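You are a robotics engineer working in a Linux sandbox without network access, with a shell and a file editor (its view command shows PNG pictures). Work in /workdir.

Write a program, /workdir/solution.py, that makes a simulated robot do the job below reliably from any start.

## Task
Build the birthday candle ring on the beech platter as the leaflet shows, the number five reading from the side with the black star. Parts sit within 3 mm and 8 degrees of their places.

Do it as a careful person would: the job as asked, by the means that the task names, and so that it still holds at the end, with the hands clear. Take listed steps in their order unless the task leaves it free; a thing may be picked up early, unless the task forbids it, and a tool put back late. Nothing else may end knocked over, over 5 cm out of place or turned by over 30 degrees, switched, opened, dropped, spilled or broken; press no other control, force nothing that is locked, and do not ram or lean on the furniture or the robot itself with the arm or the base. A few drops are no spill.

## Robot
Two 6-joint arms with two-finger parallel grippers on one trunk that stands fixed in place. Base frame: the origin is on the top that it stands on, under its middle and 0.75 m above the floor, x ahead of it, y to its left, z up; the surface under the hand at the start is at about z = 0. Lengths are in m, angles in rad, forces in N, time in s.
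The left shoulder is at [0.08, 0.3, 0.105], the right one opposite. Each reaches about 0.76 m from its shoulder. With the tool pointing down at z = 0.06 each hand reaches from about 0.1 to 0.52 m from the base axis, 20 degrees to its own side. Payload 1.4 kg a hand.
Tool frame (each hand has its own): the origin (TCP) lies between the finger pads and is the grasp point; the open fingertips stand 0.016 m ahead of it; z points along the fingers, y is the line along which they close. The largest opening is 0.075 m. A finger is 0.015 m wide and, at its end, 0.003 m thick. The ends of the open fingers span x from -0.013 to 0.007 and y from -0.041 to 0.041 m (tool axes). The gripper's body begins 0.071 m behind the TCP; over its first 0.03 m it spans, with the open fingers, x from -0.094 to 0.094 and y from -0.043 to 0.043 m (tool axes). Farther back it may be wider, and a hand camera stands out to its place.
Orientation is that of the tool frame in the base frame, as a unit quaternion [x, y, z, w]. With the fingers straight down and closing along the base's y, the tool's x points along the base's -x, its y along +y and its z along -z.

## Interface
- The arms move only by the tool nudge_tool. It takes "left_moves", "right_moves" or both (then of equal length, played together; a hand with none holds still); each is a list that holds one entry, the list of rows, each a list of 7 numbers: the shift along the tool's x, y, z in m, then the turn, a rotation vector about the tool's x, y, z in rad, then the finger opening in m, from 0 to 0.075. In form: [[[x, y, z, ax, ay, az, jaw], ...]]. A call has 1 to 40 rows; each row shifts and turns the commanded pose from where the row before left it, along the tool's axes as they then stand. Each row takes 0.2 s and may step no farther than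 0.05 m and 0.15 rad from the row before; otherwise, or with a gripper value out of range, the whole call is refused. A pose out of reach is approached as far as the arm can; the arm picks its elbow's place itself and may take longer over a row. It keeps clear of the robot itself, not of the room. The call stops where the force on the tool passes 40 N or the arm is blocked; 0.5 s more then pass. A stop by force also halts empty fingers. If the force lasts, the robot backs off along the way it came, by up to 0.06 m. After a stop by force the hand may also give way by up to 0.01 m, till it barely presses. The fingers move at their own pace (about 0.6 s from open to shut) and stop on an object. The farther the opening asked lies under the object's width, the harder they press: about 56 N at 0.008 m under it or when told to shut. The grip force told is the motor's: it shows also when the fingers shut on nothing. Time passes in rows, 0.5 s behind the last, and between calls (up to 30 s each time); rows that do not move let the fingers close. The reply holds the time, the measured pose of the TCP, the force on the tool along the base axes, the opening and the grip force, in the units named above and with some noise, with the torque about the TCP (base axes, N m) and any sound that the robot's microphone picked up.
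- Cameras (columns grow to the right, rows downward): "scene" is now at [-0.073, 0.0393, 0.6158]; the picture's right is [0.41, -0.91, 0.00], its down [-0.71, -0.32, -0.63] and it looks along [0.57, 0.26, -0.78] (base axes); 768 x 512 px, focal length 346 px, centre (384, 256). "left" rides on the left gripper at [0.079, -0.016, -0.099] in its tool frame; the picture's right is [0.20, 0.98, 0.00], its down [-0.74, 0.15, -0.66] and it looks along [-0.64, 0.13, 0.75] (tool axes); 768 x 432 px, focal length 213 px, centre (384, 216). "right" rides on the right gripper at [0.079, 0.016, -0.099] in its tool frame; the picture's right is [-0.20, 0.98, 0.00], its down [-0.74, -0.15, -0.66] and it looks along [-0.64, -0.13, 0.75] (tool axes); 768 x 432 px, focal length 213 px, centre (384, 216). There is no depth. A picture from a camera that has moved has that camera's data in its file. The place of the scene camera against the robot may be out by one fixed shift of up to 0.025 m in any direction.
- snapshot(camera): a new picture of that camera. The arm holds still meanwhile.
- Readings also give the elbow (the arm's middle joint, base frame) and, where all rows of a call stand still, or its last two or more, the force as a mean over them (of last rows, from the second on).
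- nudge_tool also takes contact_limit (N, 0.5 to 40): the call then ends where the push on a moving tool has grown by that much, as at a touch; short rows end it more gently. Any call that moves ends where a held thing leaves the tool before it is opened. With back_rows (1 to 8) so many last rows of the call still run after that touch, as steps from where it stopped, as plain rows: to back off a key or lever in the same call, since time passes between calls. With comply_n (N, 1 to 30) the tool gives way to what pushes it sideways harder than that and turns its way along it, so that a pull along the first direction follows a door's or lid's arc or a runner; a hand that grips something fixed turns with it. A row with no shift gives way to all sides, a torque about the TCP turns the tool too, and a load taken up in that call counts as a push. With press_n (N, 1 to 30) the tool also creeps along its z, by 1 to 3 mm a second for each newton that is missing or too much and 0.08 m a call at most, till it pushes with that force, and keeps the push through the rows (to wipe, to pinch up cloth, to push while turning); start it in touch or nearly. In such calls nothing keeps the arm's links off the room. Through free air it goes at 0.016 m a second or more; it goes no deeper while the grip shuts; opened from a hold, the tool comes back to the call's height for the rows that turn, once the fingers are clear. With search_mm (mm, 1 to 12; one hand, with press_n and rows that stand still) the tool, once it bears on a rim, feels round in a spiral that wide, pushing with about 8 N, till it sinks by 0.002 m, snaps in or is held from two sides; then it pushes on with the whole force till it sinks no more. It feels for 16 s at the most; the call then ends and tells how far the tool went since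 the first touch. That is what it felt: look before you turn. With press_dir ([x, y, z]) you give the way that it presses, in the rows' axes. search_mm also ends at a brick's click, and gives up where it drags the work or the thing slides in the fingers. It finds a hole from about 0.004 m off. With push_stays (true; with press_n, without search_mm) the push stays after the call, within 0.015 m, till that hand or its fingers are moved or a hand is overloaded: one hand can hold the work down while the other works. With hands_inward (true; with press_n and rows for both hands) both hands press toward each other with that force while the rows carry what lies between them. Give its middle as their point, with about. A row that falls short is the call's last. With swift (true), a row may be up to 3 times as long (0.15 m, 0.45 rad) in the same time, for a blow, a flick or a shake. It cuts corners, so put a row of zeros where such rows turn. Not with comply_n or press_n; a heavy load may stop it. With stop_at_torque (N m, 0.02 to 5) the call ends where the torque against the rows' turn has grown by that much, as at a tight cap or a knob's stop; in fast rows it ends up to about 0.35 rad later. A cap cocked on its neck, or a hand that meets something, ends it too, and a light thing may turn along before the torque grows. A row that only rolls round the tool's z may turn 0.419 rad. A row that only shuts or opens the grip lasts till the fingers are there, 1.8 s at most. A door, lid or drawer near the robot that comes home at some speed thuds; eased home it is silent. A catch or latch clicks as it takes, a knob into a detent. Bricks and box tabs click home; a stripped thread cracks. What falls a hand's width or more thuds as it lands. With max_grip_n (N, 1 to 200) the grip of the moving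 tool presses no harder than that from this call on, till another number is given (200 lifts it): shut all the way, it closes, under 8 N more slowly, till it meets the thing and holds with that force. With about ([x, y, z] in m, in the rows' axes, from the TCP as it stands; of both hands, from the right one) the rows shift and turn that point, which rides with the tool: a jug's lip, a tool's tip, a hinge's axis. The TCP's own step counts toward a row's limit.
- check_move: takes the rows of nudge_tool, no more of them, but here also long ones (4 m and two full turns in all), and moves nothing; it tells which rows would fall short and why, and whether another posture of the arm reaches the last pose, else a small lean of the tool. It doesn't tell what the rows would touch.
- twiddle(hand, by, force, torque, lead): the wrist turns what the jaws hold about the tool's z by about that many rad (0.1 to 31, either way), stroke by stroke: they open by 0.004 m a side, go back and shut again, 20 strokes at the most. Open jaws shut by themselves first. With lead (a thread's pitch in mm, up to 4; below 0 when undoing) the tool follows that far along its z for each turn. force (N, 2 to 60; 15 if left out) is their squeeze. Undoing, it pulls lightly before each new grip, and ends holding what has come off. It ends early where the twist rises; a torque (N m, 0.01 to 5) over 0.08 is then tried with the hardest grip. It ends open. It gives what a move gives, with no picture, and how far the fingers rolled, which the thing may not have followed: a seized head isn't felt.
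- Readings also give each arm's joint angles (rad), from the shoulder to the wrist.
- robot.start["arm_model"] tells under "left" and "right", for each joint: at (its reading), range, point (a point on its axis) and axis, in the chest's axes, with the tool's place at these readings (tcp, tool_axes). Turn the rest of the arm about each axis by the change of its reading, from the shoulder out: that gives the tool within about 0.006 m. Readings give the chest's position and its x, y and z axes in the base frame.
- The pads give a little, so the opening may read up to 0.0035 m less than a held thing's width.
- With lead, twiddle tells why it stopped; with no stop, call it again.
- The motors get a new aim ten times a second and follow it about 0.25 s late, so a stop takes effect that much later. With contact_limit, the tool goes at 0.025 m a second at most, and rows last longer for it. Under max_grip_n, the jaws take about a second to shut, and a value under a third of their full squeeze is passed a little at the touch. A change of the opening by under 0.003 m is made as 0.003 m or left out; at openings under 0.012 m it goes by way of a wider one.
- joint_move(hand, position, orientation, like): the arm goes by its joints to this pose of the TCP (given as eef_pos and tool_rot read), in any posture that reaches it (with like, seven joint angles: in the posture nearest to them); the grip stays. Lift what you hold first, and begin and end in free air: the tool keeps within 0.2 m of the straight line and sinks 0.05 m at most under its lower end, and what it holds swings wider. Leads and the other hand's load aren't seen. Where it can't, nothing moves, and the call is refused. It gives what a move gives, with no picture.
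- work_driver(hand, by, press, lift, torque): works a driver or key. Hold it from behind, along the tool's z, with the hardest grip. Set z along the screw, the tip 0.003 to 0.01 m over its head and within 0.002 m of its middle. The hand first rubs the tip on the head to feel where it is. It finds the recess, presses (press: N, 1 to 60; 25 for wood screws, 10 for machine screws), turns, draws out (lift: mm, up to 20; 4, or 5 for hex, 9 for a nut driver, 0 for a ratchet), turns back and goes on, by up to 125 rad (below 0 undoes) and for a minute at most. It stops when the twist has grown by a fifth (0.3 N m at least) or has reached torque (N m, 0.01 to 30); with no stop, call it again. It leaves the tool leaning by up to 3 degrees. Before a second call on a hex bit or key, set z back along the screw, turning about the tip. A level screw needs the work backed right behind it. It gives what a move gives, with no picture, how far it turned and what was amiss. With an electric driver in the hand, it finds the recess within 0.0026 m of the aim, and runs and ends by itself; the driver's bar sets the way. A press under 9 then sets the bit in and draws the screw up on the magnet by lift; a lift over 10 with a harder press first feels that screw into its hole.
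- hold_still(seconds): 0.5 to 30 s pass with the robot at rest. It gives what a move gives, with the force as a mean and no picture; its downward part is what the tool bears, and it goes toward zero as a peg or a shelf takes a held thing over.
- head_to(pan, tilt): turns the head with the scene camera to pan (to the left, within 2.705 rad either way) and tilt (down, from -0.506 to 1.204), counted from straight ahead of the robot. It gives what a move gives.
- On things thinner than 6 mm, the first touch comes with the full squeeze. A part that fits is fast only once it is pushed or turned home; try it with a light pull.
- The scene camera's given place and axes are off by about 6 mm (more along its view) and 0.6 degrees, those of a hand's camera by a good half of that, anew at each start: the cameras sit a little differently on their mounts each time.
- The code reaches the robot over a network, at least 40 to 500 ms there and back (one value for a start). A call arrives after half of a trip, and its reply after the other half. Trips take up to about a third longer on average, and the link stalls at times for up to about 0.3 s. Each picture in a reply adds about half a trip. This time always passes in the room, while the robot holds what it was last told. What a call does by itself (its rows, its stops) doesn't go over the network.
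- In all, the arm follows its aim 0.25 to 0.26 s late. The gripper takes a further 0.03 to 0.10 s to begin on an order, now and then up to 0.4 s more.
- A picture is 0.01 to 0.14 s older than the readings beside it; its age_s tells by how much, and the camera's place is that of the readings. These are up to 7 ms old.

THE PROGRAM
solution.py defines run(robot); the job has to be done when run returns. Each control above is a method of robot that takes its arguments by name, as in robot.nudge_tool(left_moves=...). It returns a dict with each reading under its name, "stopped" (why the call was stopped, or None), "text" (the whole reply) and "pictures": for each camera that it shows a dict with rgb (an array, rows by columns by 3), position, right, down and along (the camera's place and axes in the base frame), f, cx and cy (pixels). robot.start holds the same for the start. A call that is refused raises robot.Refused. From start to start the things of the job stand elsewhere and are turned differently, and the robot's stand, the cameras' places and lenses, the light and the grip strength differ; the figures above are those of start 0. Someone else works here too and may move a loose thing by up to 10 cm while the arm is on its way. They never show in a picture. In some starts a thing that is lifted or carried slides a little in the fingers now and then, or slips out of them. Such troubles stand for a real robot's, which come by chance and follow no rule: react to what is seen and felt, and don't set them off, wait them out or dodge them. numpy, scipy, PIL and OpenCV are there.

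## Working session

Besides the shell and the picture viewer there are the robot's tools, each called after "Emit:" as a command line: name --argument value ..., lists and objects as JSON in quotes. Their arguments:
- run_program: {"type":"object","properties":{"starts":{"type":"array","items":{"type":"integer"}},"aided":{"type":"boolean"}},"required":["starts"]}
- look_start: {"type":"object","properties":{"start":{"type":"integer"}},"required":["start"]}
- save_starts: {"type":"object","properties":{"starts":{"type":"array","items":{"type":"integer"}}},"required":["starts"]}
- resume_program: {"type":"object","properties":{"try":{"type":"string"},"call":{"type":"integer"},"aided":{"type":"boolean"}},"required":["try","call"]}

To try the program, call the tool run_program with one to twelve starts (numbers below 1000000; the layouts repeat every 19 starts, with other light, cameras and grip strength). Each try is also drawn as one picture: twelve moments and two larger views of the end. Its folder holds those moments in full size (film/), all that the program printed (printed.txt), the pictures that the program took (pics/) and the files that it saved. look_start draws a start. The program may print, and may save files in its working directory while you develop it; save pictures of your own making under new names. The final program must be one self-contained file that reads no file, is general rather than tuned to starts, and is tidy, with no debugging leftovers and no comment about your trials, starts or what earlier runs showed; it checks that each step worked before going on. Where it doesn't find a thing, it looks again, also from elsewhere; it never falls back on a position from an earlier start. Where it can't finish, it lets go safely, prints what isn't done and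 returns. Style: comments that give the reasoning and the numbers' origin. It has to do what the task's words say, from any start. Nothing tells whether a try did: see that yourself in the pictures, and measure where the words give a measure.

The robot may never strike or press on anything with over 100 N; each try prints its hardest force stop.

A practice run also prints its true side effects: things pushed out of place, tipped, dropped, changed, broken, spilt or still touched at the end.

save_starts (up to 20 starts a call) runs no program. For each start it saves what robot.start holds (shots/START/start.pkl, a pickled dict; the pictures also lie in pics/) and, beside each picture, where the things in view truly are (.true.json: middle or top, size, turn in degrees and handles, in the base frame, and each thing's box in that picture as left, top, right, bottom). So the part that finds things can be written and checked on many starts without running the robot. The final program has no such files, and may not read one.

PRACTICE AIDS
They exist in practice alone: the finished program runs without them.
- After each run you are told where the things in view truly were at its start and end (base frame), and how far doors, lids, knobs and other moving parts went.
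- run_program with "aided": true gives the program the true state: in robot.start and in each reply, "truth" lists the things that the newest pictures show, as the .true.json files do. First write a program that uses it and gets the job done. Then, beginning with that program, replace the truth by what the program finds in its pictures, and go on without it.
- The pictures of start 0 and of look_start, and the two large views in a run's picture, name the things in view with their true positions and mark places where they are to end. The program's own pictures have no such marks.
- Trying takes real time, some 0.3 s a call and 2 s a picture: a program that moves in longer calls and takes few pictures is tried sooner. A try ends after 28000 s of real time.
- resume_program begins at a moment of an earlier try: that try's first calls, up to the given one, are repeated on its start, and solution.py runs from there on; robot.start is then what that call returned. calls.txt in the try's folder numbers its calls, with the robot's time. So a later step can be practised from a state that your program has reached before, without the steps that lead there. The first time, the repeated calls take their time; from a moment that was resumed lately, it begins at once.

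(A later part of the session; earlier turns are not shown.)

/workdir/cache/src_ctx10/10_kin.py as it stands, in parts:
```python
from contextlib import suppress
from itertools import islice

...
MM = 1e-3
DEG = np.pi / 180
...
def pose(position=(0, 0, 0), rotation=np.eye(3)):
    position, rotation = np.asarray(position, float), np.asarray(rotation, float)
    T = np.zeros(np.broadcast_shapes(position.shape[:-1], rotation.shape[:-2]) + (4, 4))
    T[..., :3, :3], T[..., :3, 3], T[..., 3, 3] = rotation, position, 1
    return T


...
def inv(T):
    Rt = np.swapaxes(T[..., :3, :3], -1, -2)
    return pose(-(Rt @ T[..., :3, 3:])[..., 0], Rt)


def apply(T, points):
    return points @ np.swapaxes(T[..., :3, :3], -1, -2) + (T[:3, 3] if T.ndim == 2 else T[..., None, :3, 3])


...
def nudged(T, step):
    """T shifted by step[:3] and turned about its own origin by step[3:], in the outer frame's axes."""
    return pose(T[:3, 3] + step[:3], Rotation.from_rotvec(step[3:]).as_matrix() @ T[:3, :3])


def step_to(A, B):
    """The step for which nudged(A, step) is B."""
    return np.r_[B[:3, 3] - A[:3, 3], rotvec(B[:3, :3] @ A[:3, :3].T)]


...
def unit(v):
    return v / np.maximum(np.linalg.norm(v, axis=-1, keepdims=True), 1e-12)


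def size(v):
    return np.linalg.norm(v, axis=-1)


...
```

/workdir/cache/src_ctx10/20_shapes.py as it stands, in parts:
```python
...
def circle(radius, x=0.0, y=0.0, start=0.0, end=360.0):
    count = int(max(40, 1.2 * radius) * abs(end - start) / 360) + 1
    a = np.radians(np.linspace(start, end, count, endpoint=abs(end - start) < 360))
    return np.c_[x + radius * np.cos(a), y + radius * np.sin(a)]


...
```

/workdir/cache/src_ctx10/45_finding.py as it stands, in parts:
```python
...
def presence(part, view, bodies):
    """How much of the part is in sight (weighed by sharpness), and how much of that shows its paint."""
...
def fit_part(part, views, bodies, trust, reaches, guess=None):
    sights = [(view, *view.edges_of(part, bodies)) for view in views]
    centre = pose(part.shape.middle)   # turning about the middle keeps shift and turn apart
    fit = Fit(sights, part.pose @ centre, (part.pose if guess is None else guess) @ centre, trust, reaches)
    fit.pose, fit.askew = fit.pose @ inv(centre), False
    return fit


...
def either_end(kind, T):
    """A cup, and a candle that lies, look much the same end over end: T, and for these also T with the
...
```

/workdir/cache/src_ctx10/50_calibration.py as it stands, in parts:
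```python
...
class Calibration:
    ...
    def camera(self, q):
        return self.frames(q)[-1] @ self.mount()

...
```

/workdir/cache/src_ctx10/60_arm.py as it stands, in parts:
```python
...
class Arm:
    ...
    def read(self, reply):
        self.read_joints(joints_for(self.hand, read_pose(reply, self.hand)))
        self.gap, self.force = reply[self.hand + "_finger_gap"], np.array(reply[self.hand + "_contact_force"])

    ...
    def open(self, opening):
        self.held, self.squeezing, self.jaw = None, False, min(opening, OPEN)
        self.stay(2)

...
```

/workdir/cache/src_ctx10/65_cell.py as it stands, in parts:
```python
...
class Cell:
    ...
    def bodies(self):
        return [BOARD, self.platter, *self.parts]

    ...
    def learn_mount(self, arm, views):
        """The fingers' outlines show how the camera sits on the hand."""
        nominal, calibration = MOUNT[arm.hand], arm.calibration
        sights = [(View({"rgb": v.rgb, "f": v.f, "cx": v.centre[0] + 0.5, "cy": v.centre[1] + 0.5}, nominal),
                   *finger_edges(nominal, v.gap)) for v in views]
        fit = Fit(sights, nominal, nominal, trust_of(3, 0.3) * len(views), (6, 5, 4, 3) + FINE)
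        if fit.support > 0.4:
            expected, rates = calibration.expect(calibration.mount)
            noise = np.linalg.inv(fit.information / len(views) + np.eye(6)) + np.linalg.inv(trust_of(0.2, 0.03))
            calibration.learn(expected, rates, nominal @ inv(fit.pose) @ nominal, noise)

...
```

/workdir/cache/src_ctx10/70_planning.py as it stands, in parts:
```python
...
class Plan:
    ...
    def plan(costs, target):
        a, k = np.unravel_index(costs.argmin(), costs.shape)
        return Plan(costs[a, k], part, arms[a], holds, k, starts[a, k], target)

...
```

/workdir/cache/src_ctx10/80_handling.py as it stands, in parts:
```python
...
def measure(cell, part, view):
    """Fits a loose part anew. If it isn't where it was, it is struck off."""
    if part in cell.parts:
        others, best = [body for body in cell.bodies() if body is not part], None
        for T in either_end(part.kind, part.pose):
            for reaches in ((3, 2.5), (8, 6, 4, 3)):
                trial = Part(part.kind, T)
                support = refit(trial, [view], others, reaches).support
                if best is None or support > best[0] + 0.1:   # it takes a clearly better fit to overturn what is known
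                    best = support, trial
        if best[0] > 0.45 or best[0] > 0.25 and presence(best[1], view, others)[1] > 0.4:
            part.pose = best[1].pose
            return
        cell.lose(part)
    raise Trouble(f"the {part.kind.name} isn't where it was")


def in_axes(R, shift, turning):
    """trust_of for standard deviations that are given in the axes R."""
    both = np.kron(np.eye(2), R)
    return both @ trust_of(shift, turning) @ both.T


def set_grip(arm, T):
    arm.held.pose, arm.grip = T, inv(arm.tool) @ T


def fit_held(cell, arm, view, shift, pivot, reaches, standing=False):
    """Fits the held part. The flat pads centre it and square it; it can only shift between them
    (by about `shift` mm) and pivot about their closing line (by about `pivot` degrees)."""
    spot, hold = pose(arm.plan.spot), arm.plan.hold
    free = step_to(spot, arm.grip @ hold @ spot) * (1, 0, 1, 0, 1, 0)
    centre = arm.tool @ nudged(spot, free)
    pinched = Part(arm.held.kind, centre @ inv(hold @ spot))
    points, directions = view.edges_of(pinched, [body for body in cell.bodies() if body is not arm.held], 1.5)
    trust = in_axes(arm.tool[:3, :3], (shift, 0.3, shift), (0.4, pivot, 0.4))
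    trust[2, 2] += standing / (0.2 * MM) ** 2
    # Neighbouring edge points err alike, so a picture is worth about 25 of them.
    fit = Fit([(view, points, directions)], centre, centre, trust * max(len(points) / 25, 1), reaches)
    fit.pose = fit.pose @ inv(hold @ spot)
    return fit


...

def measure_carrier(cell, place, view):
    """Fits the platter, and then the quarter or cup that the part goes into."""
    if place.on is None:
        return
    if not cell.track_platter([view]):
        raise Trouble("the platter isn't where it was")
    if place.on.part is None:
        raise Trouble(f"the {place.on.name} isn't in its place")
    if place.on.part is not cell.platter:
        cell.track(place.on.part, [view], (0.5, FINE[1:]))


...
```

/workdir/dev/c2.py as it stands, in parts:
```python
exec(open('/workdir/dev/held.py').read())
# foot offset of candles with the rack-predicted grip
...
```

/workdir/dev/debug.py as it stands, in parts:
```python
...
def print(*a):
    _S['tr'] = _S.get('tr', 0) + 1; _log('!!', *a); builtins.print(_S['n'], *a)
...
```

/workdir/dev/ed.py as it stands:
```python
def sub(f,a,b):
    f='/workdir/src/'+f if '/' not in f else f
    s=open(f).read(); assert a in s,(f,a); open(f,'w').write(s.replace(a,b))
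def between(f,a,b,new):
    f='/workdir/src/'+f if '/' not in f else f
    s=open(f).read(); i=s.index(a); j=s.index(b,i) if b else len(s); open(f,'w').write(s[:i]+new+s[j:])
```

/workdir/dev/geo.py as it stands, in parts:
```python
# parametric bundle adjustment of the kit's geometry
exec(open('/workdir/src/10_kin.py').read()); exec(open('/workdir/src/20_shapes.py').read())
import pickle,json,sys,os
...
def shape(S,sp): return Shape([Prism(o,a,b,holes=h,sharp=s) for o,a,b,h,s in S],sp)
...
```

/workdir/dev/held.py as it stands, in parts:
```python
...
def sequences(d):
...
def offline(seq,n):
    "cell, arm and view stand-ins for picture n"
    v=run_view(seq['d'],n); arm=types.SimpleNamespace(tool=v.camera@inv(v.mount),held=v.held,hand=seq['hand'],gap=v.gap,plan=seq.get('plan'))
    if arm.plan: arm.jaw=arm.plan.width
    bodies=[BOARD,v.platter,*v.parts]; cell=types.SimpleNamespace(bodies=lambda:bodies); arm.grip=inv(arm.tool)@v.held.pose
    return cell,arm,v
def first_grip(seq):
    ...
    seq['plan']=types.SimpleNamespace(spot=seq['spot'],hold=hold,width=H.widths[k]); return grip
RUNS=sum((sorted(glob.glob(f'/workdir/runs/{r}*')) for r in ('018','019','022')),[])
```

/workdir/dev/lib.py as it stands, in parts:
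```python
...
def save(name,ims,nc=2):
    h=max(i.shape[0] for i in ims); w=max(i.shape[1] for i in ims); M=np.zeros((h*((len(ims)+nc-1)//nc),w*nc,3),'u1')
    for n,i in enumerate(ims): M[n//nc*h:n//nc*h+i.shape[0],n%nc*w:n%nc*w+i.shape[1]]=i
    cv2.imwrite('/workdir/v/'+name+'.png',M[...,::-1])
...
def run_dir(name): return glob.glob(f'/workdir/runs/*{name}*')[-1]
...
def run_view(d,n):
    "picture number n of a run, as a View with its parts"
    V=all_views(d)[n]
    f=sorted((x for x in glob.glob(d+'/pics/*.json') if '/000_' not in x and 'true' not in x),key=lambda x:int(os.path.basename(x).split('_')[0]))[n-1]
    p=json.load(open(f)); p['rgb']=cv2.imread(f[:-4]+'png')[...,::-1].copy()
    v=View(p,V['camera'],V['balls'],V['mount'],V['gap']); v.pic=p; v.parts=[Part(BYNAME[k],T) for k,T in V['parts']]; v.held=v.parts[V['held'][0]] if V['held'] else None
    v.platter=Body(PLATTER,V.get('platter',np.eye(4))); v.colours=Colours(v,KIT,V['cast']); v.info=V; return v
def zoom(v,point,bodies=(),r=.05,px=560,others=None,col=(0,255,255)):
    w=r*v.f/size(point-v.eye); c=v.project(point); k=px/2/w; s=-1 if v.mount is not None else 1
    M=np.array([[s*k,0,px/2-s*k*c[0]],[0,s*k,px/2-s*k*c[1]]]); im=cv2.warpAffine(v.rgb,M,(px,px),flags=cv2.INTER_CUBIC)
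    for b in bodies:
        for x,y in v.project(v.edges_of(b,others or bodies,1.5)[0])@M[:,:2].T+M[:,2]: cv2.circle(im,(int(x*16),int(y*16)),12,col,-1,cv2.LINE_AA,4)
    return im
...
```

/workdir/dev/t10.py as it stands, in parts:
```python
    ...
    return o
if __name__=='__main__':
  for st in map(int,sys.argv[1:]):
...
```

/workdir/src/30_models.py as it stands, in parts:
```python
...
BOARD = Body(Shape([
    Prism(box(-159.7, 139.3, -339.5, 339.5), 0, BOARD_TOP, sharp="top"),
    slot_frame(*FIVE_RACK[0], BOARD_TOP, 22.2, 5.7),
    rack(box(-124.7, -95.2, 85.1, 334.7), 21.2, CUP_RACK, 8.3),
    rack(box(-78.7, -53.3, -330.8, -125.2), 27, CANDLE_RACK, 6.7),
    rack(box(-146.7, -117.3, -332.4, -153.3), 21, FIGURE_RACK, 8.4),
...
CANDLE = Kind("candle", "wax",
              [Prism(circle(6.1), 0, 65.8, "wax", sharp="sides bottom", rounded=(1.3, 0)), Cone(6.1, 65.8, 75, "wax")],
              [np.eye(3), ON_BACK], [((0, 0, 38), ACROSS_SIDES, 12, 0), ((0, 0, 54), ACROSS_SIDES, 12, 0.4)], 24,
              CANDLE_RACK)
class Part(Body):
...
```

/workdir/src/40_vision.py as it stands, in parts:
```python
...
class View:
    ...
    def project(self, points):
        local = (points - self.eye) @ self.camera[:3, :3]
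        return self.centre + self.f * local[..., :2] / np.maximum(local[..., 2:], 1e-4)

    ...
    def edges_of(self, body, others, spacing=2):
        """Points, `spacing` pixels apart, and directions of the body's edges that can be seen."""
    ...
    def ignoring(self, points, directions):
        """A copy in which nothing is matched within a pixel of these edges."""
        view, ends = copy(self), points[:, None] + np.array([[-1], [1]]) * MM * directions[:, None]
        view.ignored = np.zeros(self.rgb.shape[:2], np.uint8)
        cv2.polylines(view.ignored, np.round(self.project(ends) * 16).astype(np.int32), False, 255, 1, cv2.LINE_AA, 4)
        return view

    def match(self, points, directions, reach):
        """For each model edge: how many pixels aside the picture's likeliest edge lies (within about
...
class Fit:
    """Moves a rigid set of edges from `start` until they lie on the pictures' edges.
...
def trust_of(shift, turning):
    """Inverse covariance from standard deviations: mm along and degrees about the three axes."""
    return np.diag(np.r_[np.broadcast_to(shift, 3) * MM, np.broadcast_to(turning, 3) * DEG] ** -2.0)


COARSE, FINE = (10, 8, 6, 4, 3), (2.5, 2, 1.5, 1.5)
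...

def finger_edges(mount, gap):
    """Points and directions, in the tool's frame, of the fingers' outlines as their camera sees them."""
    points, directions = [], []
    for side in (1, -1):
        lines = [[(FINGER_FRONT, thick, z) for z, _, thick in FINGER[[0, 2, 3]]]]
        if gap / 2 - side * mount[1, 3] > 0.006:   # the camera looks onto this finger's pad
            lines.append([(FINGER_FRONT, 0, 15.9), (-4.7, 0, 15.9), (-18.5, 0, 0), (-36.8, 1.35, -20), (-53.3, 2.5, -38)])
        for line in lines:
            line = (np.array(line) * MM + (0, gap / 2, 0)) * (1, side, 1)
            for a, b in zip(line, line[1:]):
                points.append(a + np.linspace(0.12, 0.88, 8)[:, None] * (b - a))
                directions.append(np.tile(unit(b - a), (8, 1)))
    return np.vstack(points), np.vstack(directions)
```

```bash
cd /workdir; cat > /tmp/e.py <<'E'
exec(open('/workdir/dev/ed.py').read())
sub('10_kin.py','from itertools import islice','from copy import copy\nfrom itertools import islice')
between('80_handling.py','def fit_held(','def measure_carrier(','''class GripFit:
    """Fits a held part. The flat pads centre it and square it; it can only shift between them and pivot about
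    their closing line. Known edges are passed over, or a stem would be mistaken for the hole that is made for it."""

    def __init__(self, cell, arm, view):
        self.arm, self.others = arm, [body for body in cell.bodies() if body is not arm.held]
        self.spot = pose(arm.plan.spot)
        self.pinch = arm.plan.hold @ self.spot   # the point between the pads, in the part's frame
        known = [view.edges_of(body, self.others, 1) for body in self.others]
        points, directions = finger_edges(view.mount, view.gap, 1 * MM)
        known.append((apply(arm.tool, points), directions @ arm.tool[:3, :3].T))
        self.view = view.ignoring(*(np.vstack(column) for column in zip(*known)))

    def near(self, T, shift, pivot, reaches, standing=False, move=np.zeros(6)):
        """The fit within about `shift` mm and `pivot` degrees of the pose T, moved by a step in the tool's axes."""
        tool = self.arm.tool
        centre = tool @ nudged(self.spot, (step_to(self.spot, inv(tool) @ T @ self.pinch) + move) * (1, 0, 1, 0, 1, 0))
        points, directions = self.view.edges_of(Part(self.arm.held.kind, centre @ inv(self.pinch)), self.others, 1.5)
        trust = in_axes(tool[:3, :3], (shift, 0.3, shift), (0.4, pivot, 0.4))
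        trust[2, 2] += standing / (0.2 * MM) ** 2
        # Neighbouring edge points err alike, so a picture is worth about 25 of them; fewer than that tell nothing.
        enough = len(points) >= 25
        fit = Fit([(self.view, points, directions)] * enough, centre, centre, trust * max(len(points) / 25, 1), reaches)
        fit.pose = fit.pose @ inv(self.pinch)
        return fit

    def merit(self, fit):
        """The support, less what it takes to believe in so large a change: 0.1 for 15 mm or 40 degrees."""
        change = step_to(self.arm.held.pose @ self.pinch, fit.pose @ self.pinch)
        return fit.support - 0.1 * (size(change[:3]) / (15 * MM) + size(change[3:]) / (40 * DEG))

    def anywhere(self):
        """The best fit if the part may have slid, up or more likely down, and pivoted."""
        down = -self.arm.tool[2, :3]
        fits = [self.near(self.arm.held.pose, 4, 8, COARSE[1:], move=np.r_[slide * MM * down, 0, pivot * DEG, 0])
                for slide in range(-5, 16, 5) for pivot in range(-45, 46, 15)]
        return max((self.near(fit.pose, 2, 4, (3,) + FINE) for fit in sorted(fits, key=self.merit)[-6:]), key=self.merit)


def measure_held(cell, arm, view, standing=False, anywhere=False):
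    """One camera tells distance badly. So the grip is measured well only while the part stands at a known
    height; in the air it is merely trimmed, unless the part has clearly moved. Returns the support."""
    fitter, T = GripFit(cell, arm, view), arm.held.pose
    fit = fitter.near(T, *((1, 1, (3,) + FINE) if standing else (0.2, 0.3, FINE[1:])), standing)
    for search in [lambda: fitter.near(T, 2, 2, (4, 3) + FINE, standing)] + [fitter.anywhere] * anywhere:
        if fit.support < 0.75:
            other = search()
            if other.support > 0.45 and fitter.merit(other) > fitter.merit(fit) + 0.1:
                fit = other
    if fit.support > 0.25 or not fit.count:
        set_grip(arm, fit.pose)
    return fit.support


''')
sub('40_vision.py','def finger_edges(mount, gap):','def finger_edges(mount, gap, spacing):')
sub('40_vision.py','''                points.append(a + np.linspace(0.12, 0.88, 8)[:, None] * (b - a))
                directions.append(np.tile(unit(b - a), (8, 1)))''','''                points.append(a + np.arange(1.5 * MM, size(b - a) - 1 * MM, spacing)[:, None] * unit(b - a))
                directions.append(np.tile(unit(b - a), (len(points[-1]), 1)))''')
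sub('65_cell.py','*finger_edges(nominal, v.gap))','*finger_edges(nominal, v.gap, 2.5 * MM))')
E
python3 /tmp/e.py
cat > dev/c3.py <<'E'
exec(open('/workdir/dev/held.py').read())
def replay(s,verbose=False):
    g=first_grip(s); out=[]
    for n,ctx,old in s['pics']:
        cell,arm,v=offline(s,n); oldT=v.held.pose; arm.grip=g; v.held.pose=T=arm.tool@g; v.gap=max(v.gap,arm.jaw-.0005)
        t=time.process_time(); sup=measure_held(cell,arm,v,ctx in('take','rim'),ctx=='carry'); g=arm.grip
        P=arm.plan.hold@pose(arm.plan.spot); st=step_to(inv(arm.tool)@T@P,g@P)
        out.append((n,ctx,sup,st,step_to(oldT,v.held.pose),time.process_time()-t,v))
    return out
if __name__=='__main__':
  for d in sorted(sum((glob.glob(f'/workdir/runs/{r}*') for r in sys.argv[1:]),[])):
    for s in sequences(d):
        o=replay(s); print(d[-3:],s['kind'].name[:6],o[0][0],' '.join('%s%.0f'%(c[0],100*sup)+('[%.1f %.1f %.0f]'%(st[0]*1e3,st[2]*1e3,st[4]/DEG) if size(st[[0,2]])>.001 or abs(st[4])>1.5*DEG else '') for n,c,sup,st,df,t,v in o),'%.1fs'%max(x[5] for x in o),flush=True)
E
(python3 dev/c3.py 022_start121 022_start95 > /tmp/a.txt &  python3 dev/c3.py 022_start114 022_start102 > /tmp/b.txt; wait); cat /tmp/a.txt /tmp/b.txt | cut -c1-200
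```

```text
121 red qu 12 t69 c47[7.1 9.6 5] c47 0.9s
121 red qu 20 t52 c50 h54 0.7s
121 yellow 25 t57 c55 h53 h55 h52 0.9s
121 blue q 39 t75[-1.4 0.4 -0] c76 h77 0.1s
121 green  44 t32 c37 h36 h38 h38 p40 p42 p41 p41 p42 p39 p41 0.8s
121 five 58 t57 c65 h53 0.8s
121 cup 63 t77 c71 h65 h62 0.6s
121 cup 69 t78 c58 h64 h64 0.6s
121 cup 75 t72 c89[3.9 9.8 -10] c86 h71 h70 h63 c76 c72 h71 h71 h65 0.6s
121 cup 88 t25 c21 h18 h18 h17 p23 p21 p20 p22 p18 p13 p13 p20 p16 p17 p15 p13 p15 p13 p15 p12 p14 p14 p14 0.6s
121 cup 118 t59 c77 h73 0.1s
121 cup 123 t73 0.1s
121 cup 129 t63 c47 h61 h66 h60 0.7s
121 cup 136 t87 c72[-0.5 1.5 -43] c74 h72 0.6s
121 cup 149 t70 c85[0.3 0.1 -2] c85 h87 0.5s
121 cup 155 t69 c80 h78 0.1s
121 cup 160 t85 c80 h78 0.1s
121 cup 165 t69 c59 h52 h67 h66 0.6s
121 cup 172 t38 c39 h35 0.5s
121 cup 177 t82 c80 h72 h74 0.1s
121 flower 183 t62 c63 h62 h61 h63 0.8s
121 tree 190 t62 c58 h53 h57 h64 0.6s
121 heart 197 t58 c56 h52 h47 0.6s
121 candle 203 t0 c73 h27 h57 h59 0.4s
121 candle 210 t58 c80 h78 h76 h76 r70 p64 r67 p69 p65 p76 r65 p77 p84 p78 0.1s
121 candle 227 t0 c62 h29 0.4s
121 candle 232 t0 c80 c72 h27 h45[0.9 0.5 0] h36 0.5s
121 candle 240 t0 c54 h35 h34 h35 0.5s
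t95 red qu 13 t44[-1.5 0.4 1] c71[-0.2 -2.5 -2] c74 h53 h51 h50 0.9s
t95 yellow 21 t63 c61 h64 h65 h63 0.9s
t95 blue q 28 t20 c72[-2.0 -2.8 -0] c75 h75 h74 1.0s
t95 green  35 t75 c72 h65 h72 0.9s
t95 five 41 t66 0.1s
t95 five 52 t79 c76 h76 h46 p41 p44 p39 p82 r80 p54 p51 p81 r76 p67 p64 p67 r54 p57 c79[-1.1 4.9 1] h58[-1.7 -1.1 0] 0.6s
t95 five 74 t63 c90[-3.1 6.0 13] h60 h57 h59 0.9s
t95 cup 81 t86 c68 h61 h67 h68 0.7s
t95 cup 88 t81 c77 h70 h68 h70 0.2s
t95 cup 95 t80 c60 h56 0.6s
t95 cup 100 t83 c66 h49 h51 h51 0.7s
t95 cup 108 t45 c51 h51 0.6s
t95 cup 117 t85 c74 h73 0.7s
t95 flower 122 t45 c54 h52 0.6s
t95 tree 127 t44 c54 h48 0.6s
t95 heart 132 t57 c68[0.5 -3.4 -19] h67 h68 0.6s
t95 candle 138 t0 c48[-0.1 1.6 -3] c45 h28 h24 h38 r43 p25 p30 0.4s
t95 candle 149 t0 c61 h66 r60 p29 0.4s
t95 candle 156 t0 c61[-0.9 -1.1 -0] c61 h40 h64 r55 p31 p50 r26 p29 p50 p26 r26 p41 p61 p26 r29 0.5s
t95 candle 175 t0 c74 h58 r33 p37 0.4s
t95 candle 182 t51 c49 c63[-1.9 -0.7 -2] h47 0.7s
102 red qu 12 t58 c61 h67 h69 h68 0.6s
102 yellow 19 t57 c55 h56 h56 h58 0.9s
102 blue q 31 t76 c77 h78 h80 h79 0.1s
102 green  38 t60 c62 h57 0.9s
102 five 43 t54 c64 h52 h50 0.7s
102 cup 49 t77 c64 h59 0.6s
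102 cup 54 t75 c65 h61 h58 0.6s
102 cup 60 t59 c57 c64[2.0 -2.4 6] h74 0.6s
102 cup 66 t66 c74 h72 h80 h71 0.6s
102 cup 73 t79 c71[-1.3 4.5 -35] c66 h63 0.6s
102 cup 83 t73 c75 h80 0.1s
102 cup 88 t71 c65 h70 h70 0.4s
102 cup 94 t76 0.0s
102 cup 100 t85 c84 h87 0.1s
102 cup 105 t68 c69[1.8 -1.8 1] h48 h52 h54 0.6s
102 cup 112 t50 c38 c47 h44 0.5s
102 cup 122 t81 c76 h65 h65 0.2s
102 flower 128 t43 c48 h45 h48 h47 0.8s
102 tree 135 t62 c52 h50 0.7s
102 heart 140 t48 c50 h51 0.7s
102 candle 145 t0 c68 h69 h67 h68 0.5s
102 candle 152 t52 c76 h60 h78 h78 r62 p59 0.1s
102 candle 161 t0 c59 h20 h16 0.5s
102 candle 167 t0 c65 c75 h32 0.5s
102 candle 173 t0 c82 c59 h52 0.5s
114 red qu 13 t55 c58 h59 h61 0.9s
114 yellow 19 t68 c64 h61 h62 h61 1.1s
114 blue q 26 t12 c71[-2.5 -2.9 -0] c74 h74 h75 h75 0.9s
114 green  34 t65 c66 h63 h64 h66 1.0s
114 five 41 t59 c56 h58 0.9s
114 five 46 t62 c63 h58 h63 0.9s
114 five 52 t65 c46 h48 h43 0.7s
114 cup 58 t87 c72 h65 h69 h68 0.5s
114 cup 65 t79 c66 h63 h64 0.5s
114 cup 71 t58 c62[3.0 -3.1 6] c58 h62 r65 p64 p66 p61 0.6s
114 cup 81 t82 c72 h61 h52 0.7s
114 cup 92 t39 c40 h47 0.5s
114 cup 101 t81 c72 h72 h74 0.6s
114 flower 107 t52 c53[-0.3 -0.2 4] c45 h47 h48 h49 0.8s
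114 tree 115 t49 c49 h46 h51 0.7s
114 heart 121 t41 c50 h48 h46 h47 0.6s
114 candle 128 t0 c61 h50 r0 p33 p57 p33 0.5s
114 candle 137 t0 c37 h63 h61 h60 r67 p67 p54 p62 p83 p59 p59 p73 p75 p67 p0 p72 p56 0.5s
114 candle 177 t0 c54 h62 h56 h60 r40 p32 p58 0.5s
114 candle 187 t0 c62 h73 h59 h60 r37 p35 p63 p57 0.5s
114 candle 198 t41 c76 h78 h75 0.1s
```

```bash
cd /workdir; cat > dev/c4.py <<'E'
exec(open('/workdir/dev/c3.py').read().split("if __name__")[0])
ims=[]
for a in sys.argv[1:]:
    r,first,k=a.split(':'); s=[s for s in sequences(run_dir(r)) if s['pics'][0][0]==int(first)][0]; s['pics']=s['pics'][:int(k)+1]
    n,c,sup,st,df,t,v=replay(s)[-1]; h=v.held; im=zoom(v,h.middle,[h],r=h.shape.radius*1.25+.008,px=440,others=[BOARD,v.platter,*v.parts])
    cv2.putText(im,'%s p%d %.2f'%(r[-6:],n,sup),(5,20),0,.6,(255,0,0),2); ims.append(im)
save('z',ims,4)
E
python3 dev/c4.py 022_start95:132:0 022_start95:132:1 022_start114:71:0 022_start114:71:1 022_start121:88:0 022_start121:88:1 022_start121:44:1 022_start95:28:0 022_start95:138:1 022_start102:112:1 022_start121:172:1 022_start121:12:1
```

```text
(no output)
```

View /workdir/v/z.png

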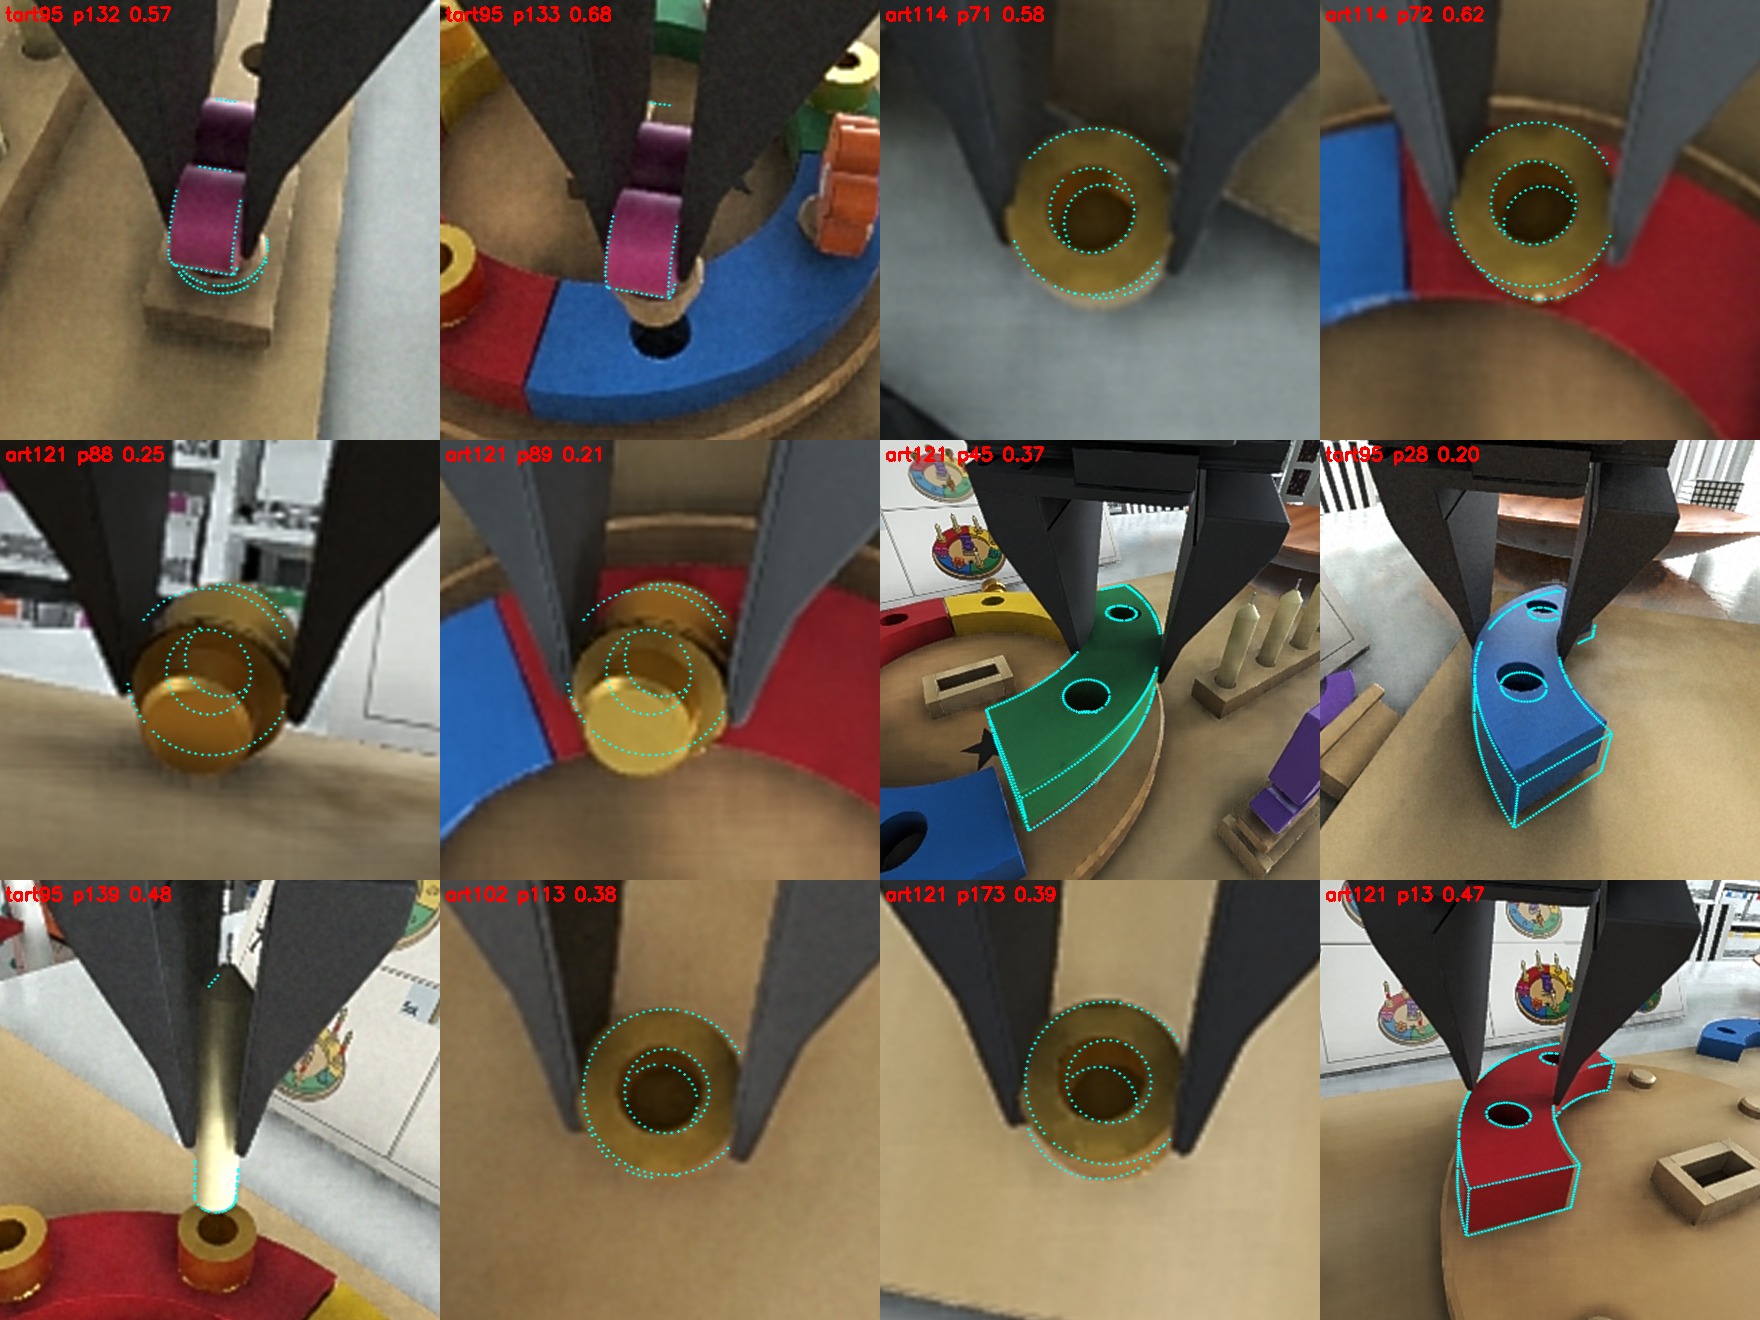

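```bash
cd /workdir; python3 - <<'E'
import re,glob,collections
S=collections.defaultdict(list)
for d in sum((sorted(glob.glob(f'/workdir/runs/{r}*')) for r in ('014','018','019','022')),[]):
    p=0
    for l in open(d+'/log.txt'):
        m=re.match(r'  look c\d+ p(\d+)',l)
        if m: p=m[1]
        m=re.match(r'  easure (.*?) \[.*sup (.*?) n (\d+)',l)
        if m and m[2].strip(): S[m[1].split()[-1]].append((max(map(float,m[2].split())),d[-12:].replace('_start','s'),p))
for k,v in S.items():
    v.sort(); print(k,len(v),'median',v[len(v)//2][0],' '.join('%.2f(%s p%s)'%x for x in v[:9]))
E
```

```text
quarter 65 median 0.83 0.07(/019s95 p19) 0.75(022s102 p11) 0.78(/014s82 p34) 0.78(018s100 p16) 0.80(/014s76 p15) 0.80(/014s79 p11) 0.80(/014s83 p36) 0.80(/018s96 p19) 0.80(022s121 p11)
five 30 median 0.72 0.66(/014s76 p61) 0.66(/014s83 p44) 0.66(022s114 p45) 0.66(022s114 p51) 0.67(022s114 p50) 0.68(/019s95 p50) 0.68(022s114 p44) 0.69(022s114 p40) 0.70(/014s76 p62)
cup 163 median 0.83 0.20(022s121 p143) 0.27(022s121 p141) 0.30(022s102 p116) 0.30(022s121 p140) 0.31(022s121 p142) 0.44(022s121 p87) 0.47(022s121 p86) 0.48(/014s83 p69) 0.53(/014s83 p73)
flower 10 median 0.74 0.70(/014s78 p75) 0.70(018s100 p81) 0.71(022s114 p106) 0.72(022s102 p127) 0.73(019s101 p88) 0.74(022s121 p182) 0.76(/014s79 p92) 0.76(/022s95 p121) 0.80(/019s98 p99)
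tree 10 median 0.77 0.72(018s100 p88) 0.72(022s102 p134) 0.76(019s101 p95) 0.76(022s121 p189) 0.77(/018s96 p85) 0.77(022s114 p114) 0.78(/014s78 p81) 0.78(/019s98 p105) 0.79(/022s95 p126)
heart 34 median 0.84 0.69(/014s82 p108) 0.69(022s102 p139) 0.72(/014s78 p92) 0.76(/014s82 p98) 0.77(/014s82 p107) 0.77(022s114 p120) 0.77(022s121 p196) 0.78(/022s95 p131) 0.78(019s101 p101)
candle 50 median 0.7 0.35(018s100 p135) 0.37(019s101 p142) 0.39(/019s98 p146) 0.40(/018s96 p128) 0.40(018s100 p127) 0.41(/014s78 p125) 0.44(018s100 p108) 0.50(022s114 p136) 0.51(019s101 p125)
```

```bash
cd /workdir; cat > /tmp/e.py <<'E'
exec(open('/workdir/dev/ed.py').read())
between('80_handling.py','    def merit(self, fit):','def measure_carrier(','''    def merit(self, fit):
        """The share of matched edges, with no credit for a pose that hides the weak ones, less what it takes
        to believe in so large a change: 0.1 for 15 mm or 40 degrees."""
        change = step_to(self.arm.held.pose @ self.pinch, fit.pose @ self.pinch)
        doubt = 0.1 * min(size(change[:3]) / (15 * MM) + size(change[3:]) / (40 * DEG), 1.5)
        return fit.support * min(fit.count / max(self.unmoved.count, 1), 1) - doubt

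    def nearby(self):
        return self.near(self.arm.held.pose, 2, 2, (4, 3) + FINE)

    def anywhere(self):
        """The best fit if the part may have slid, up or more likely down, and pivoted."""
        part, down = self.arm.held, -self.arm.tool[2, :3]
        fits = [self.near(T, 4, 8, COARSE[1:], np.r_[slide * MM * down, 0, pivot * DEG, 0])
                for T in either_end(part.kind, part.pose) for slide in range(-5, 16, 5) for pivot in range(-45, 46, 15)]
        return max((self.near(fit.pose, 2, 4, (3,) + FINE) for fit in sorted(fits, key=self.merit)[-6:]), key=self.merit)


def measure_held(cell, arm, view, standing=False, anywhere=False):
    """One camera tells distance badly. So the grip is measured well only while the part stands at a known
    height; in the air it is merely trimmed, unless the part has clearly moved."""
    fitter = GripFit(cell, arm, view, standing)
    fit = fitter.unmoved
    for search in (fitter.nearby, fitter.anywhere)[:1 + anywhere]:
        other = search() if fit.support < 0.75 else fit
        if other.support > 0.45 and fitter.merit(other) > fitter.merit(fit) + 0.1:
            fit = other
    if fit.support > 0.25 or not fit.count:
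        set_grip(arm, fit.pose)
    return fit.support


''')
sub('80_handling.py','def __init__(self, cell, arm, view):\n        self.arm, self.others = arm, [','def __init__(self, cell, arm, view, standing):\n        self.arm, self.standing, self.others = arm, standing, [')
sub('80_handling.py','''zip(*known)))
''','''zip(*known)))
        self.unmoved = self.near(arm.held.pose, *((1, 1, (3,) + FINE) if standing else (0.2, 0.3, FINE[1:])))
''')
sub('80_handling.py','reaches, standing=False, move=np.zeros(6)):','reaches, move=np.zeros(6)):')
sub('80_handling.py','trust[2, 2] += standing /','trust[2, 2] += self.standing /')
sub('80_handling.py','''        if best[0] > 0.45 or best[0] > 0.25 and presence(best[1], view, others)[1] > 0.4:
''','''        # From close by, a true fit has a support of 0.65 or more; pale wax has less, and its colour has to vouch for it.
        if best[0] > 0.55 or part.kind is CANDLE and best[0] > (0.25 if presence(best[1], view, others)[1] > 0.4 else 0.45):
''')
E
python3 /tmp/e.py
cat > dev/c5.py <<'E'
exec(open('/workdir/dev/c3.py').read().split("if __name__")[0])
s=[s for s in sequences(run_dir('022_start121')) if s['pics'][0][0]==44][0]
for n,c,sup,st,df,t,v in replay(s)[:4]:
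    h=v.held; B=[BOARD,v.platter,*v.parts]
    f=fit_part(h,[v],B,trust_of(3,3),(4,3)+FINE); tool=v.camera@inv(v.mount); q=step_to(inv(tool)@h.pose,inv(tool)@f.pose)
    print(n,c,'%.2f'%sup,'free fit %.2f'%f.support,q[:3]*1e3,q[3:]/DEG,'gap',v.gap)
E
python3 dev/c5.py; sed -n '233,262p' runs/022_start121/log.txt | cut -c1-150 | sed 's/  */ /g'
```

```text
44 take 0.32 free fit 0.82 [-0.2  -0.64  0.02] [ 0.29 -0.54  2.47] gap 0.0338
45 carry 0.37 free fit 0.81 [-0.14 -0.82 -0.08] [ 1.39 -0.28  1.88] gap 0.0338
46 hover 0.36 free fit 0.81 [-0.06 -0.72 -0.  ] [ 0.65 -0.58  2.13] gap 0.0338
47 hover 0.38 free fit 0.81 [-0.05 -0.76  0.01] [ 0.89 -0.63  2.  ] gap 0.0338
TAKE green quarter [ 12.6 235.1 19.9] -> green quarter left cost 2.0 tooltilt 15 spot [ 0. 0. 11.5] grip [ 7. 0. 10.] cpu 60
 c184 t396 r rows40 tool[ -78.9 -577.3 247.5] gap45.2 F[ 4. -0.7 4. ] 
 c185 t400 r rows13 tool[-261.4 -578.5 256.9] gap45.2 F[ 0.1 -1.4 3.4] 
 c187 t406 l rows23 tool[ 23.5 233.7 55.7] gap44.8 F[-0.2 -0.3 2.4] 
 look c188 p43 sup0.77 n487 blur1.00 trim [ 0.6 -1.7 0.3] [-0. 0.1 -0.1] cpu0.2 
 easure green quarter [0.1 0. 0.2] [-0.1 -0.2 0.1] sup 0.82 0.82 0.81 0.82 0.81 0.82 0.81 0.81 n 380 at [ 15.1 235.1 11.1] tilt 0.1
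 c189 t408 l rows1 tool[ 22.4 231.9 56.4] gap44.8 F[3.8 0.7 0.3] 
 c190 t410 l rows5 {'contact_limit': 10} tool[ 21. 232.7 34.1] gap44.8 F[-0.1 -1.2 1.7] 
 c191 t411 l rows1 tool[ 21.4 232.5 31.8] gap44.8 F[4.5 0.5 0.2] 
 c192 t413 l rows3 {'max_grip_n': 60} tool[ 21.4 232.6 31.6] gap33.8 F[ 2.2 -0.4 1.1] 
 look c193 p44 sup0.79 n448 blur1.00 trim [0.1 0.1 0. ] [0.1 0.2 0.3] cpu0.2 
 STAND green quarter [-1.4 0.1 -0. ] [-0.4 -0.2 0.3] sup 0.33 0.36 n 418 at [ 13.7 235.2 11.1] tilt 0.5
 c194 t416 l rows5 tool[ 21.7 234.6 54.1] foot[ 14.7 235. 33.9] gap33.8 F[-0.2 0.2 -3.5] 
PUT green quarter [-54.1 -53.5 29.2] rim 34.2
 c196 t423 l rows29 tool[-60. -59.3 79.4] foot[-54.7 -54.6 59.2] gap33.8 F[ 0.9 -0.7 1.7] 
 look c197 p45 sup0.74 n1501 blur0.99 trim [-0.1 -0.1 0.6] [-0. -0.2 0. ] cpu0.5 
 air green quarter [0.1 0. 0. ] [ 0.1 0. -0.1] sup 0.39 0.39 n 415 at [-54.7 -55. 59.5] tilt 0.1
 easure_carrier platter [0.1 0. 0. ] [0. 0. 0.3] sup 0.79 0.79 n 1339 at [-0.1 0. 0. ] tilt 0.0
 c198 t425 l rows1 tool[-61.2 -61.5 73.5] foot[-55.7 -56.9 53.4] gap33.8 F[ 1.5 -1.9 1.2] 
 c199 t426 l rows1 tool[-61.8 -60.9 72.8] foot[-56.4 -56.2 52.6] gap33.8 F[-0.7 1.3 -2.2] 
 c200 t428 l rows4 {'contact_limit': 10} tool[-62.7 -61.4 58.8] foot[-57.1 -56.9 38.7] gap33.8 F[ 1.9 -1.5 1.5] 
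 c201 t429 l rows1 tool[-60.4 -59.1 55.7] foot[-55. -54.5 35.6] gap33.8 F[ 1.4 -5.3 2.6] 
 c202 t430 l rows1 tool[-60.1 -58.9 55.7] foot[-54.7 -54.4 35.5] gap33.8 F[-0.4 -1.7 2.6] 
 c203 t432 l rows1 tool[-59.2 -58.6 55.7] foot[-53.8 -54. 35.6] gap33.8 F[ 0. 1.4 -0.7] 
 look c204 p46 sup0.76 n1479 blur0.99 trim [-0. -0.1 0.2] [-0.1 -0.1 -0. ] cpu0.5 
 air green quarter [ 0. -0. 0.] [ 0. 0.1 -0. ] sup 0.39 0.38 n 415 at [-53.4 -54.4 35.3] tilt 0.2
 easure_carrier platter [ 0. -0. 0.] [ 0. 0. -0.1] sup 0.77 0.77 n 1298 at [-0.1 0. 0. ] tilt 0.0
 c205 t434 l rows1 tool[-59.2 -58.6 55.3] foot[-53.6 -54. 35.2] gap33.8 F[ 0.7 0.6 -1. ] 
 c206 t435 l rows1 tool[-59.5 -58.4 55.2] foot[-54. -53.9 35.1] gap33.8 F[-1. -1.2 0.1] 
 c207 t436 l rows1 tool[-59.4 -58.2 55.3] foot[-53.8 -53.7 35.2] gap33.8 F[ 1.5 -4.1 1.3] 
```

```bash
cd /workdir; cat > /tmp/e.py <<'E'
exec(open('/workdir/dev/ed.py').read())
between('80_handling.py','class GripFit:','    def merit(self','''class GripFit:
    """Fits a held part. The flat pads centre it and square it, unless it is a curved quarter; it can only shift
    between them and pivot about their closing line. Known edges are passed over, or a stem would be mistaken
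    for the hole that is made for it."""

    def __init__(self, cell, arm, view, standing):
        self.arm, self.others = arm, [body for body in cell.bodies() if body is not arm.held]
        self.spot = pose(arm.plan.spot)
        self.pinch = arm.plan.hold @ self.spot   # the point between the pads, in the part's frame
        big = arm.held.kind in QUARTERS          # perspective tells these parts' distance, and so their height
        self.free, self.at_height = np.array([1, big, 1, big, 1, big], bool), standing and not big
        known = [view.edges_of(body, self.others, 1) for body in self.others]
        points, directions = finger_edges(view.mount, view.gap, 1 * MM)
        known.append((apply(arm.tool, points), directions @ arm.tool[:3, :3].T))
        self.view = view.ignoring(*(np.vstack(column) for column in zip(*known)))
        self.unmoved = self.near(arm.held.pose, *((1, 1, (3,) + FINE) if standing or big else (0.2, 0.3, FINE[1:])))

    def near(self, T, shift, pivot, reaches, move=np.zeros(6)):
        """The fit within about `shift` mm and `pivot` degrees of the pose T, moved by a step in the tool's axes."""
        tool = self.arm.tool
        centre = tool @ nudged(self.spot, (step_to(self.spot, inv(tool) @ T @ self.pinch) + move) * self.free)
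        points, directions = self.view.edges_of(Part(self.arm.held.kind, centre @ inv(self.pinch)), self.others, 1.5)
        trust = in_axes(tool[:3, :3], np.where(self.free[:3], shift, 0.3), np.where(self.free[3:], pivot, 0.4))
        trust[2, 2] += self.at_height / (0.2 * MM) ** 2
        # Neighbouring edge points err alike, so a picture is worth about 25 of them; fewer than that tell nothing.
        fit = Fit([(self.view, points, directions)] * (len(points) >= 25), centre, centre, trust * len(points) / 25, reaches)
        fit.pose = fit.pose @ inv(self.pinch)
        return fit

''')
E
python3 /tmp/e.py
(python3 dev/c3.py 022_start121 022_start95 018 > /tmp/a.txt &  python3 dev/c3.py 022_start114 022_start102 019 > /tmp/b.txt; wait); cat /tmp/a.txt /tmp/b.txt | grep -E '\[|quar|  q | qu |green|yellow|c[0-3][0-9]' | cut -c1-150
```

```text
100 red qu 12 t71 c70 h72 1.0s
100 yellow 17 t69 c72 h76 h77 h75 1.0s
100 green  31 t78 c69 h74 h74 h75 1.1s
100 candle 109 t0 c38 c56 h56 h48 h56 0.5s
100 candle 121 t0 c55[0.8 1.0 0] c73 h67 h35 0.5s
t96 red qu 12 t71 c75 h78 h77 h78 0.1s
t96 yellow 20 t76 c69 h77 h77 0.7s
t96 green  32 t74[-1.3 -1.1 -0] c72 h75 1.0s
t96 cup 67 t55 c58[1.0 -1.7 -0] c59 h57 1.1s
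121 red qu 12 t72 c81[5.9 11.3 3] c78 0.9s
121 red qu 20 t67 c73 h77 1.0s
121 yellow 25 t77 c71 h73 h75 h75 1.0s
121 blue q 39 t79[-1.1 0.1 0] c80 h83 0.1s
121 green  44 t78 c75 h77 h76 h76 p76 p75 p76 p73 p73 p68 p76 0.2s
121 cup 75 t72 c89[3.9 9.8 -10] c86 h71 h70 h63 c76 c72 h71 h71 h65 1.0s
121 cup 88 t25 c69[-2.9 4.4 162] h65 h70 h66 p65 p66 p64 p67 p64 p67 p65 p66 p65 p65 p65 p67 p67 p65 p67 p63 p68 p65 p65 1.0s
121 cup 136 t87 c70[0.3 0.4 -43] c73 h73 1.0s
121 cup 149 t70 c85[0.3 0.1 -2] c85 h87 0.9s
121 cup 172 t38 c39 h35 0.9s
121 candle 232 t0 c80 c72 h27 h45[0.9 0.5 0] h36 0.6s
t95 red qu 13 t68[-1.6 -1.8 -0] c77 c79 h76 h76 h77 0.1s
t95 yellow 21 t73 c72 h77 h78 h79 1.0s
t95 blue q 28 t73[-2.5 -2.5 -0] c75 c77 h78 h77 0.1s
t95 green  35 t80 c76 h70 h77 0.2s
t95 five 52 t79 c76 h76 h46 p41 p44 p39 p82 r80 p54 p51 p81 r76 p67 p64 p67 r54 p57 c79[-1.1 4.9 1] h58[-1.7 -1.1 0] 0.6s
t95 candle 138 t0 c48[-0.1 1.6 -3] c45 h28 h24 h38 r43 p25 p30 0.5s
t95 candle 156 t0 c61[-0.9 -1.1 -0] c61 h40 h64 r55 p31 p50 r26 p29 p50 p26 r26 p41 p61 p26 r29 0.5s
t95 candle 182 t51 c49 c63[-1.9 -0.7 -2] h47 0.6s
101 red qu 12 t72 c78 h78 0.1s
101 yellow 17 t72 c73 h76 h77 h78 1.0s
101 green  36 t80 c72 h75 h69 h68 1.1s
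101 heart 102 t31 c59[0.9 -1.1 2] c52 h56 h56 h56 0.6s
102 red qu 12 t71 c70 h80 h80 0.9s
102 yellow 18 t78 c69 h74 h76 1.0s
102 blue q 29 t81[1.4 -1.4 -0] c80 h82 h80 h80 0.1s
102 green  36 t76 c72 h75 h76 1.1s
102 cup 49 t68 c71[0.6 -0.0 -2] h66 1.0s
t95 red qu 13 t74[-1.1 -1.1 -0] c78 h77 h82 h81 0.1s
t95 yellow 25 t77 c71 h75 h75 h75 1.0s
t95 blue q 32 t71[-1.3 -0.7 -0] c77 h79 h79 h79 0.1s
t95 green  39 t79 c74 h78 1.0s
t98 red qu 12 t72 c80 h81 h81 h80 0.1s
t98 yellow 19 t73 c75 h79 h79 h80 1.0s
t98 green  31 t77[-1.0 -0.6 -0] c74 h72 h69 h71 1.0s
t98 cup 68 t69 c65 h55 h60 h69 p37 p31 p19 p55[-3.0 -2.1 1] p46 c71[3.8 -0.8 28] c74 h73 1.1s
t98 cup 94 t63 c66[1.2 -1.1 3] c68 h67 1.1s
102 red qu 12 t65 c70 h72 h72 h72 1.0s
102 yellow 19 t76 c72 h76 h77 h77 1.0s
102 green  38 t81 c74 h69 1.0s
102 cup 60 t59 c57 c64[2.0 -2.4 6] h74 1.0s
102 cup 73 t79 c70[-1.5 2.5 -43] c69 h62 1.0s
102 cup 105 t68 c69[1.8 -1.8 1] h48 h52 h54 1.1s
102 cup 112 t50 c38 c47 h44 1.0s
114 red qu 13 t63 c73 h76 h77 0.9s
114 yellow 19 t76 c73 h72 h73 h74 1.0s
114 blue q 26 t73[-2.9 -2.8 -0] c73 c75 h76 h76 h75 1.0s
114 green  34 t76 c72 h73 h73 h74 1.0s
114 cup 71 t58 c62[3.0 -3.1 6] c58 h62 r65 p64 p66 p61 1.1s
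114 flower 107 t52 c53[-0.3 -0.2 4] c45 h47 h48 h49 0.8s
114 candle 137 t0 c37 h63 h61 h60 r67 p67 p54 p62 p83 p59 p59 p73 p75 p67 p0 p72 p56 0.5s
```

```bash
cd /workdir; sed -i 's/; v.gap=max(v.gap,arm.jaw-.0005)//' dev/c3.py; cat > dev/c1.py <<'E'
exec(open('/workdir/dev/held.py').read())
ims=[]
for r,n in (('018_start96',106),('022_start121',233),('019_start98',138),('022_start95',139)):
    v=run_view(run_dir(r),n); tool=v.camera@inv(v.mount); px=440; point=apply(tool,np.array([0,0,-.022])); rr=.04
    w=rr*v.f/size(point-v.eye); c=v.project(point); k=px*2/2/w; s=-1
    M=np.array([[s*k,0,px/2-s*k*c[0]],[0,s*k,px-s*k*c[1]]]); im=cv2.warpAffine((255*(v.rgb/255.)**.55).astype('u1'),M,(px,2*px),flags=cv2.INTER_CUBIC)
    P=np.array([(6.7,sd*v.gap*500,z) for sd in (1,-1) for z in range(-56,17,4)])*MM
    for Q,col in ((P,(255,0,0)),(finger_edges(v.mount,v.gap,.003)[0],(0,255,255))):
        for x,y in v.project(apply(tool,Q))@M[:,:2].T+M[:,2]: cv2.circle(im,(int(x*16),int(y*16)),24,col,-1,cv2.LINE_AA,4)
    ims.append(im)
save('z',ims,4)
E
python3 dev/c1.py
```

```text
(no output)
```

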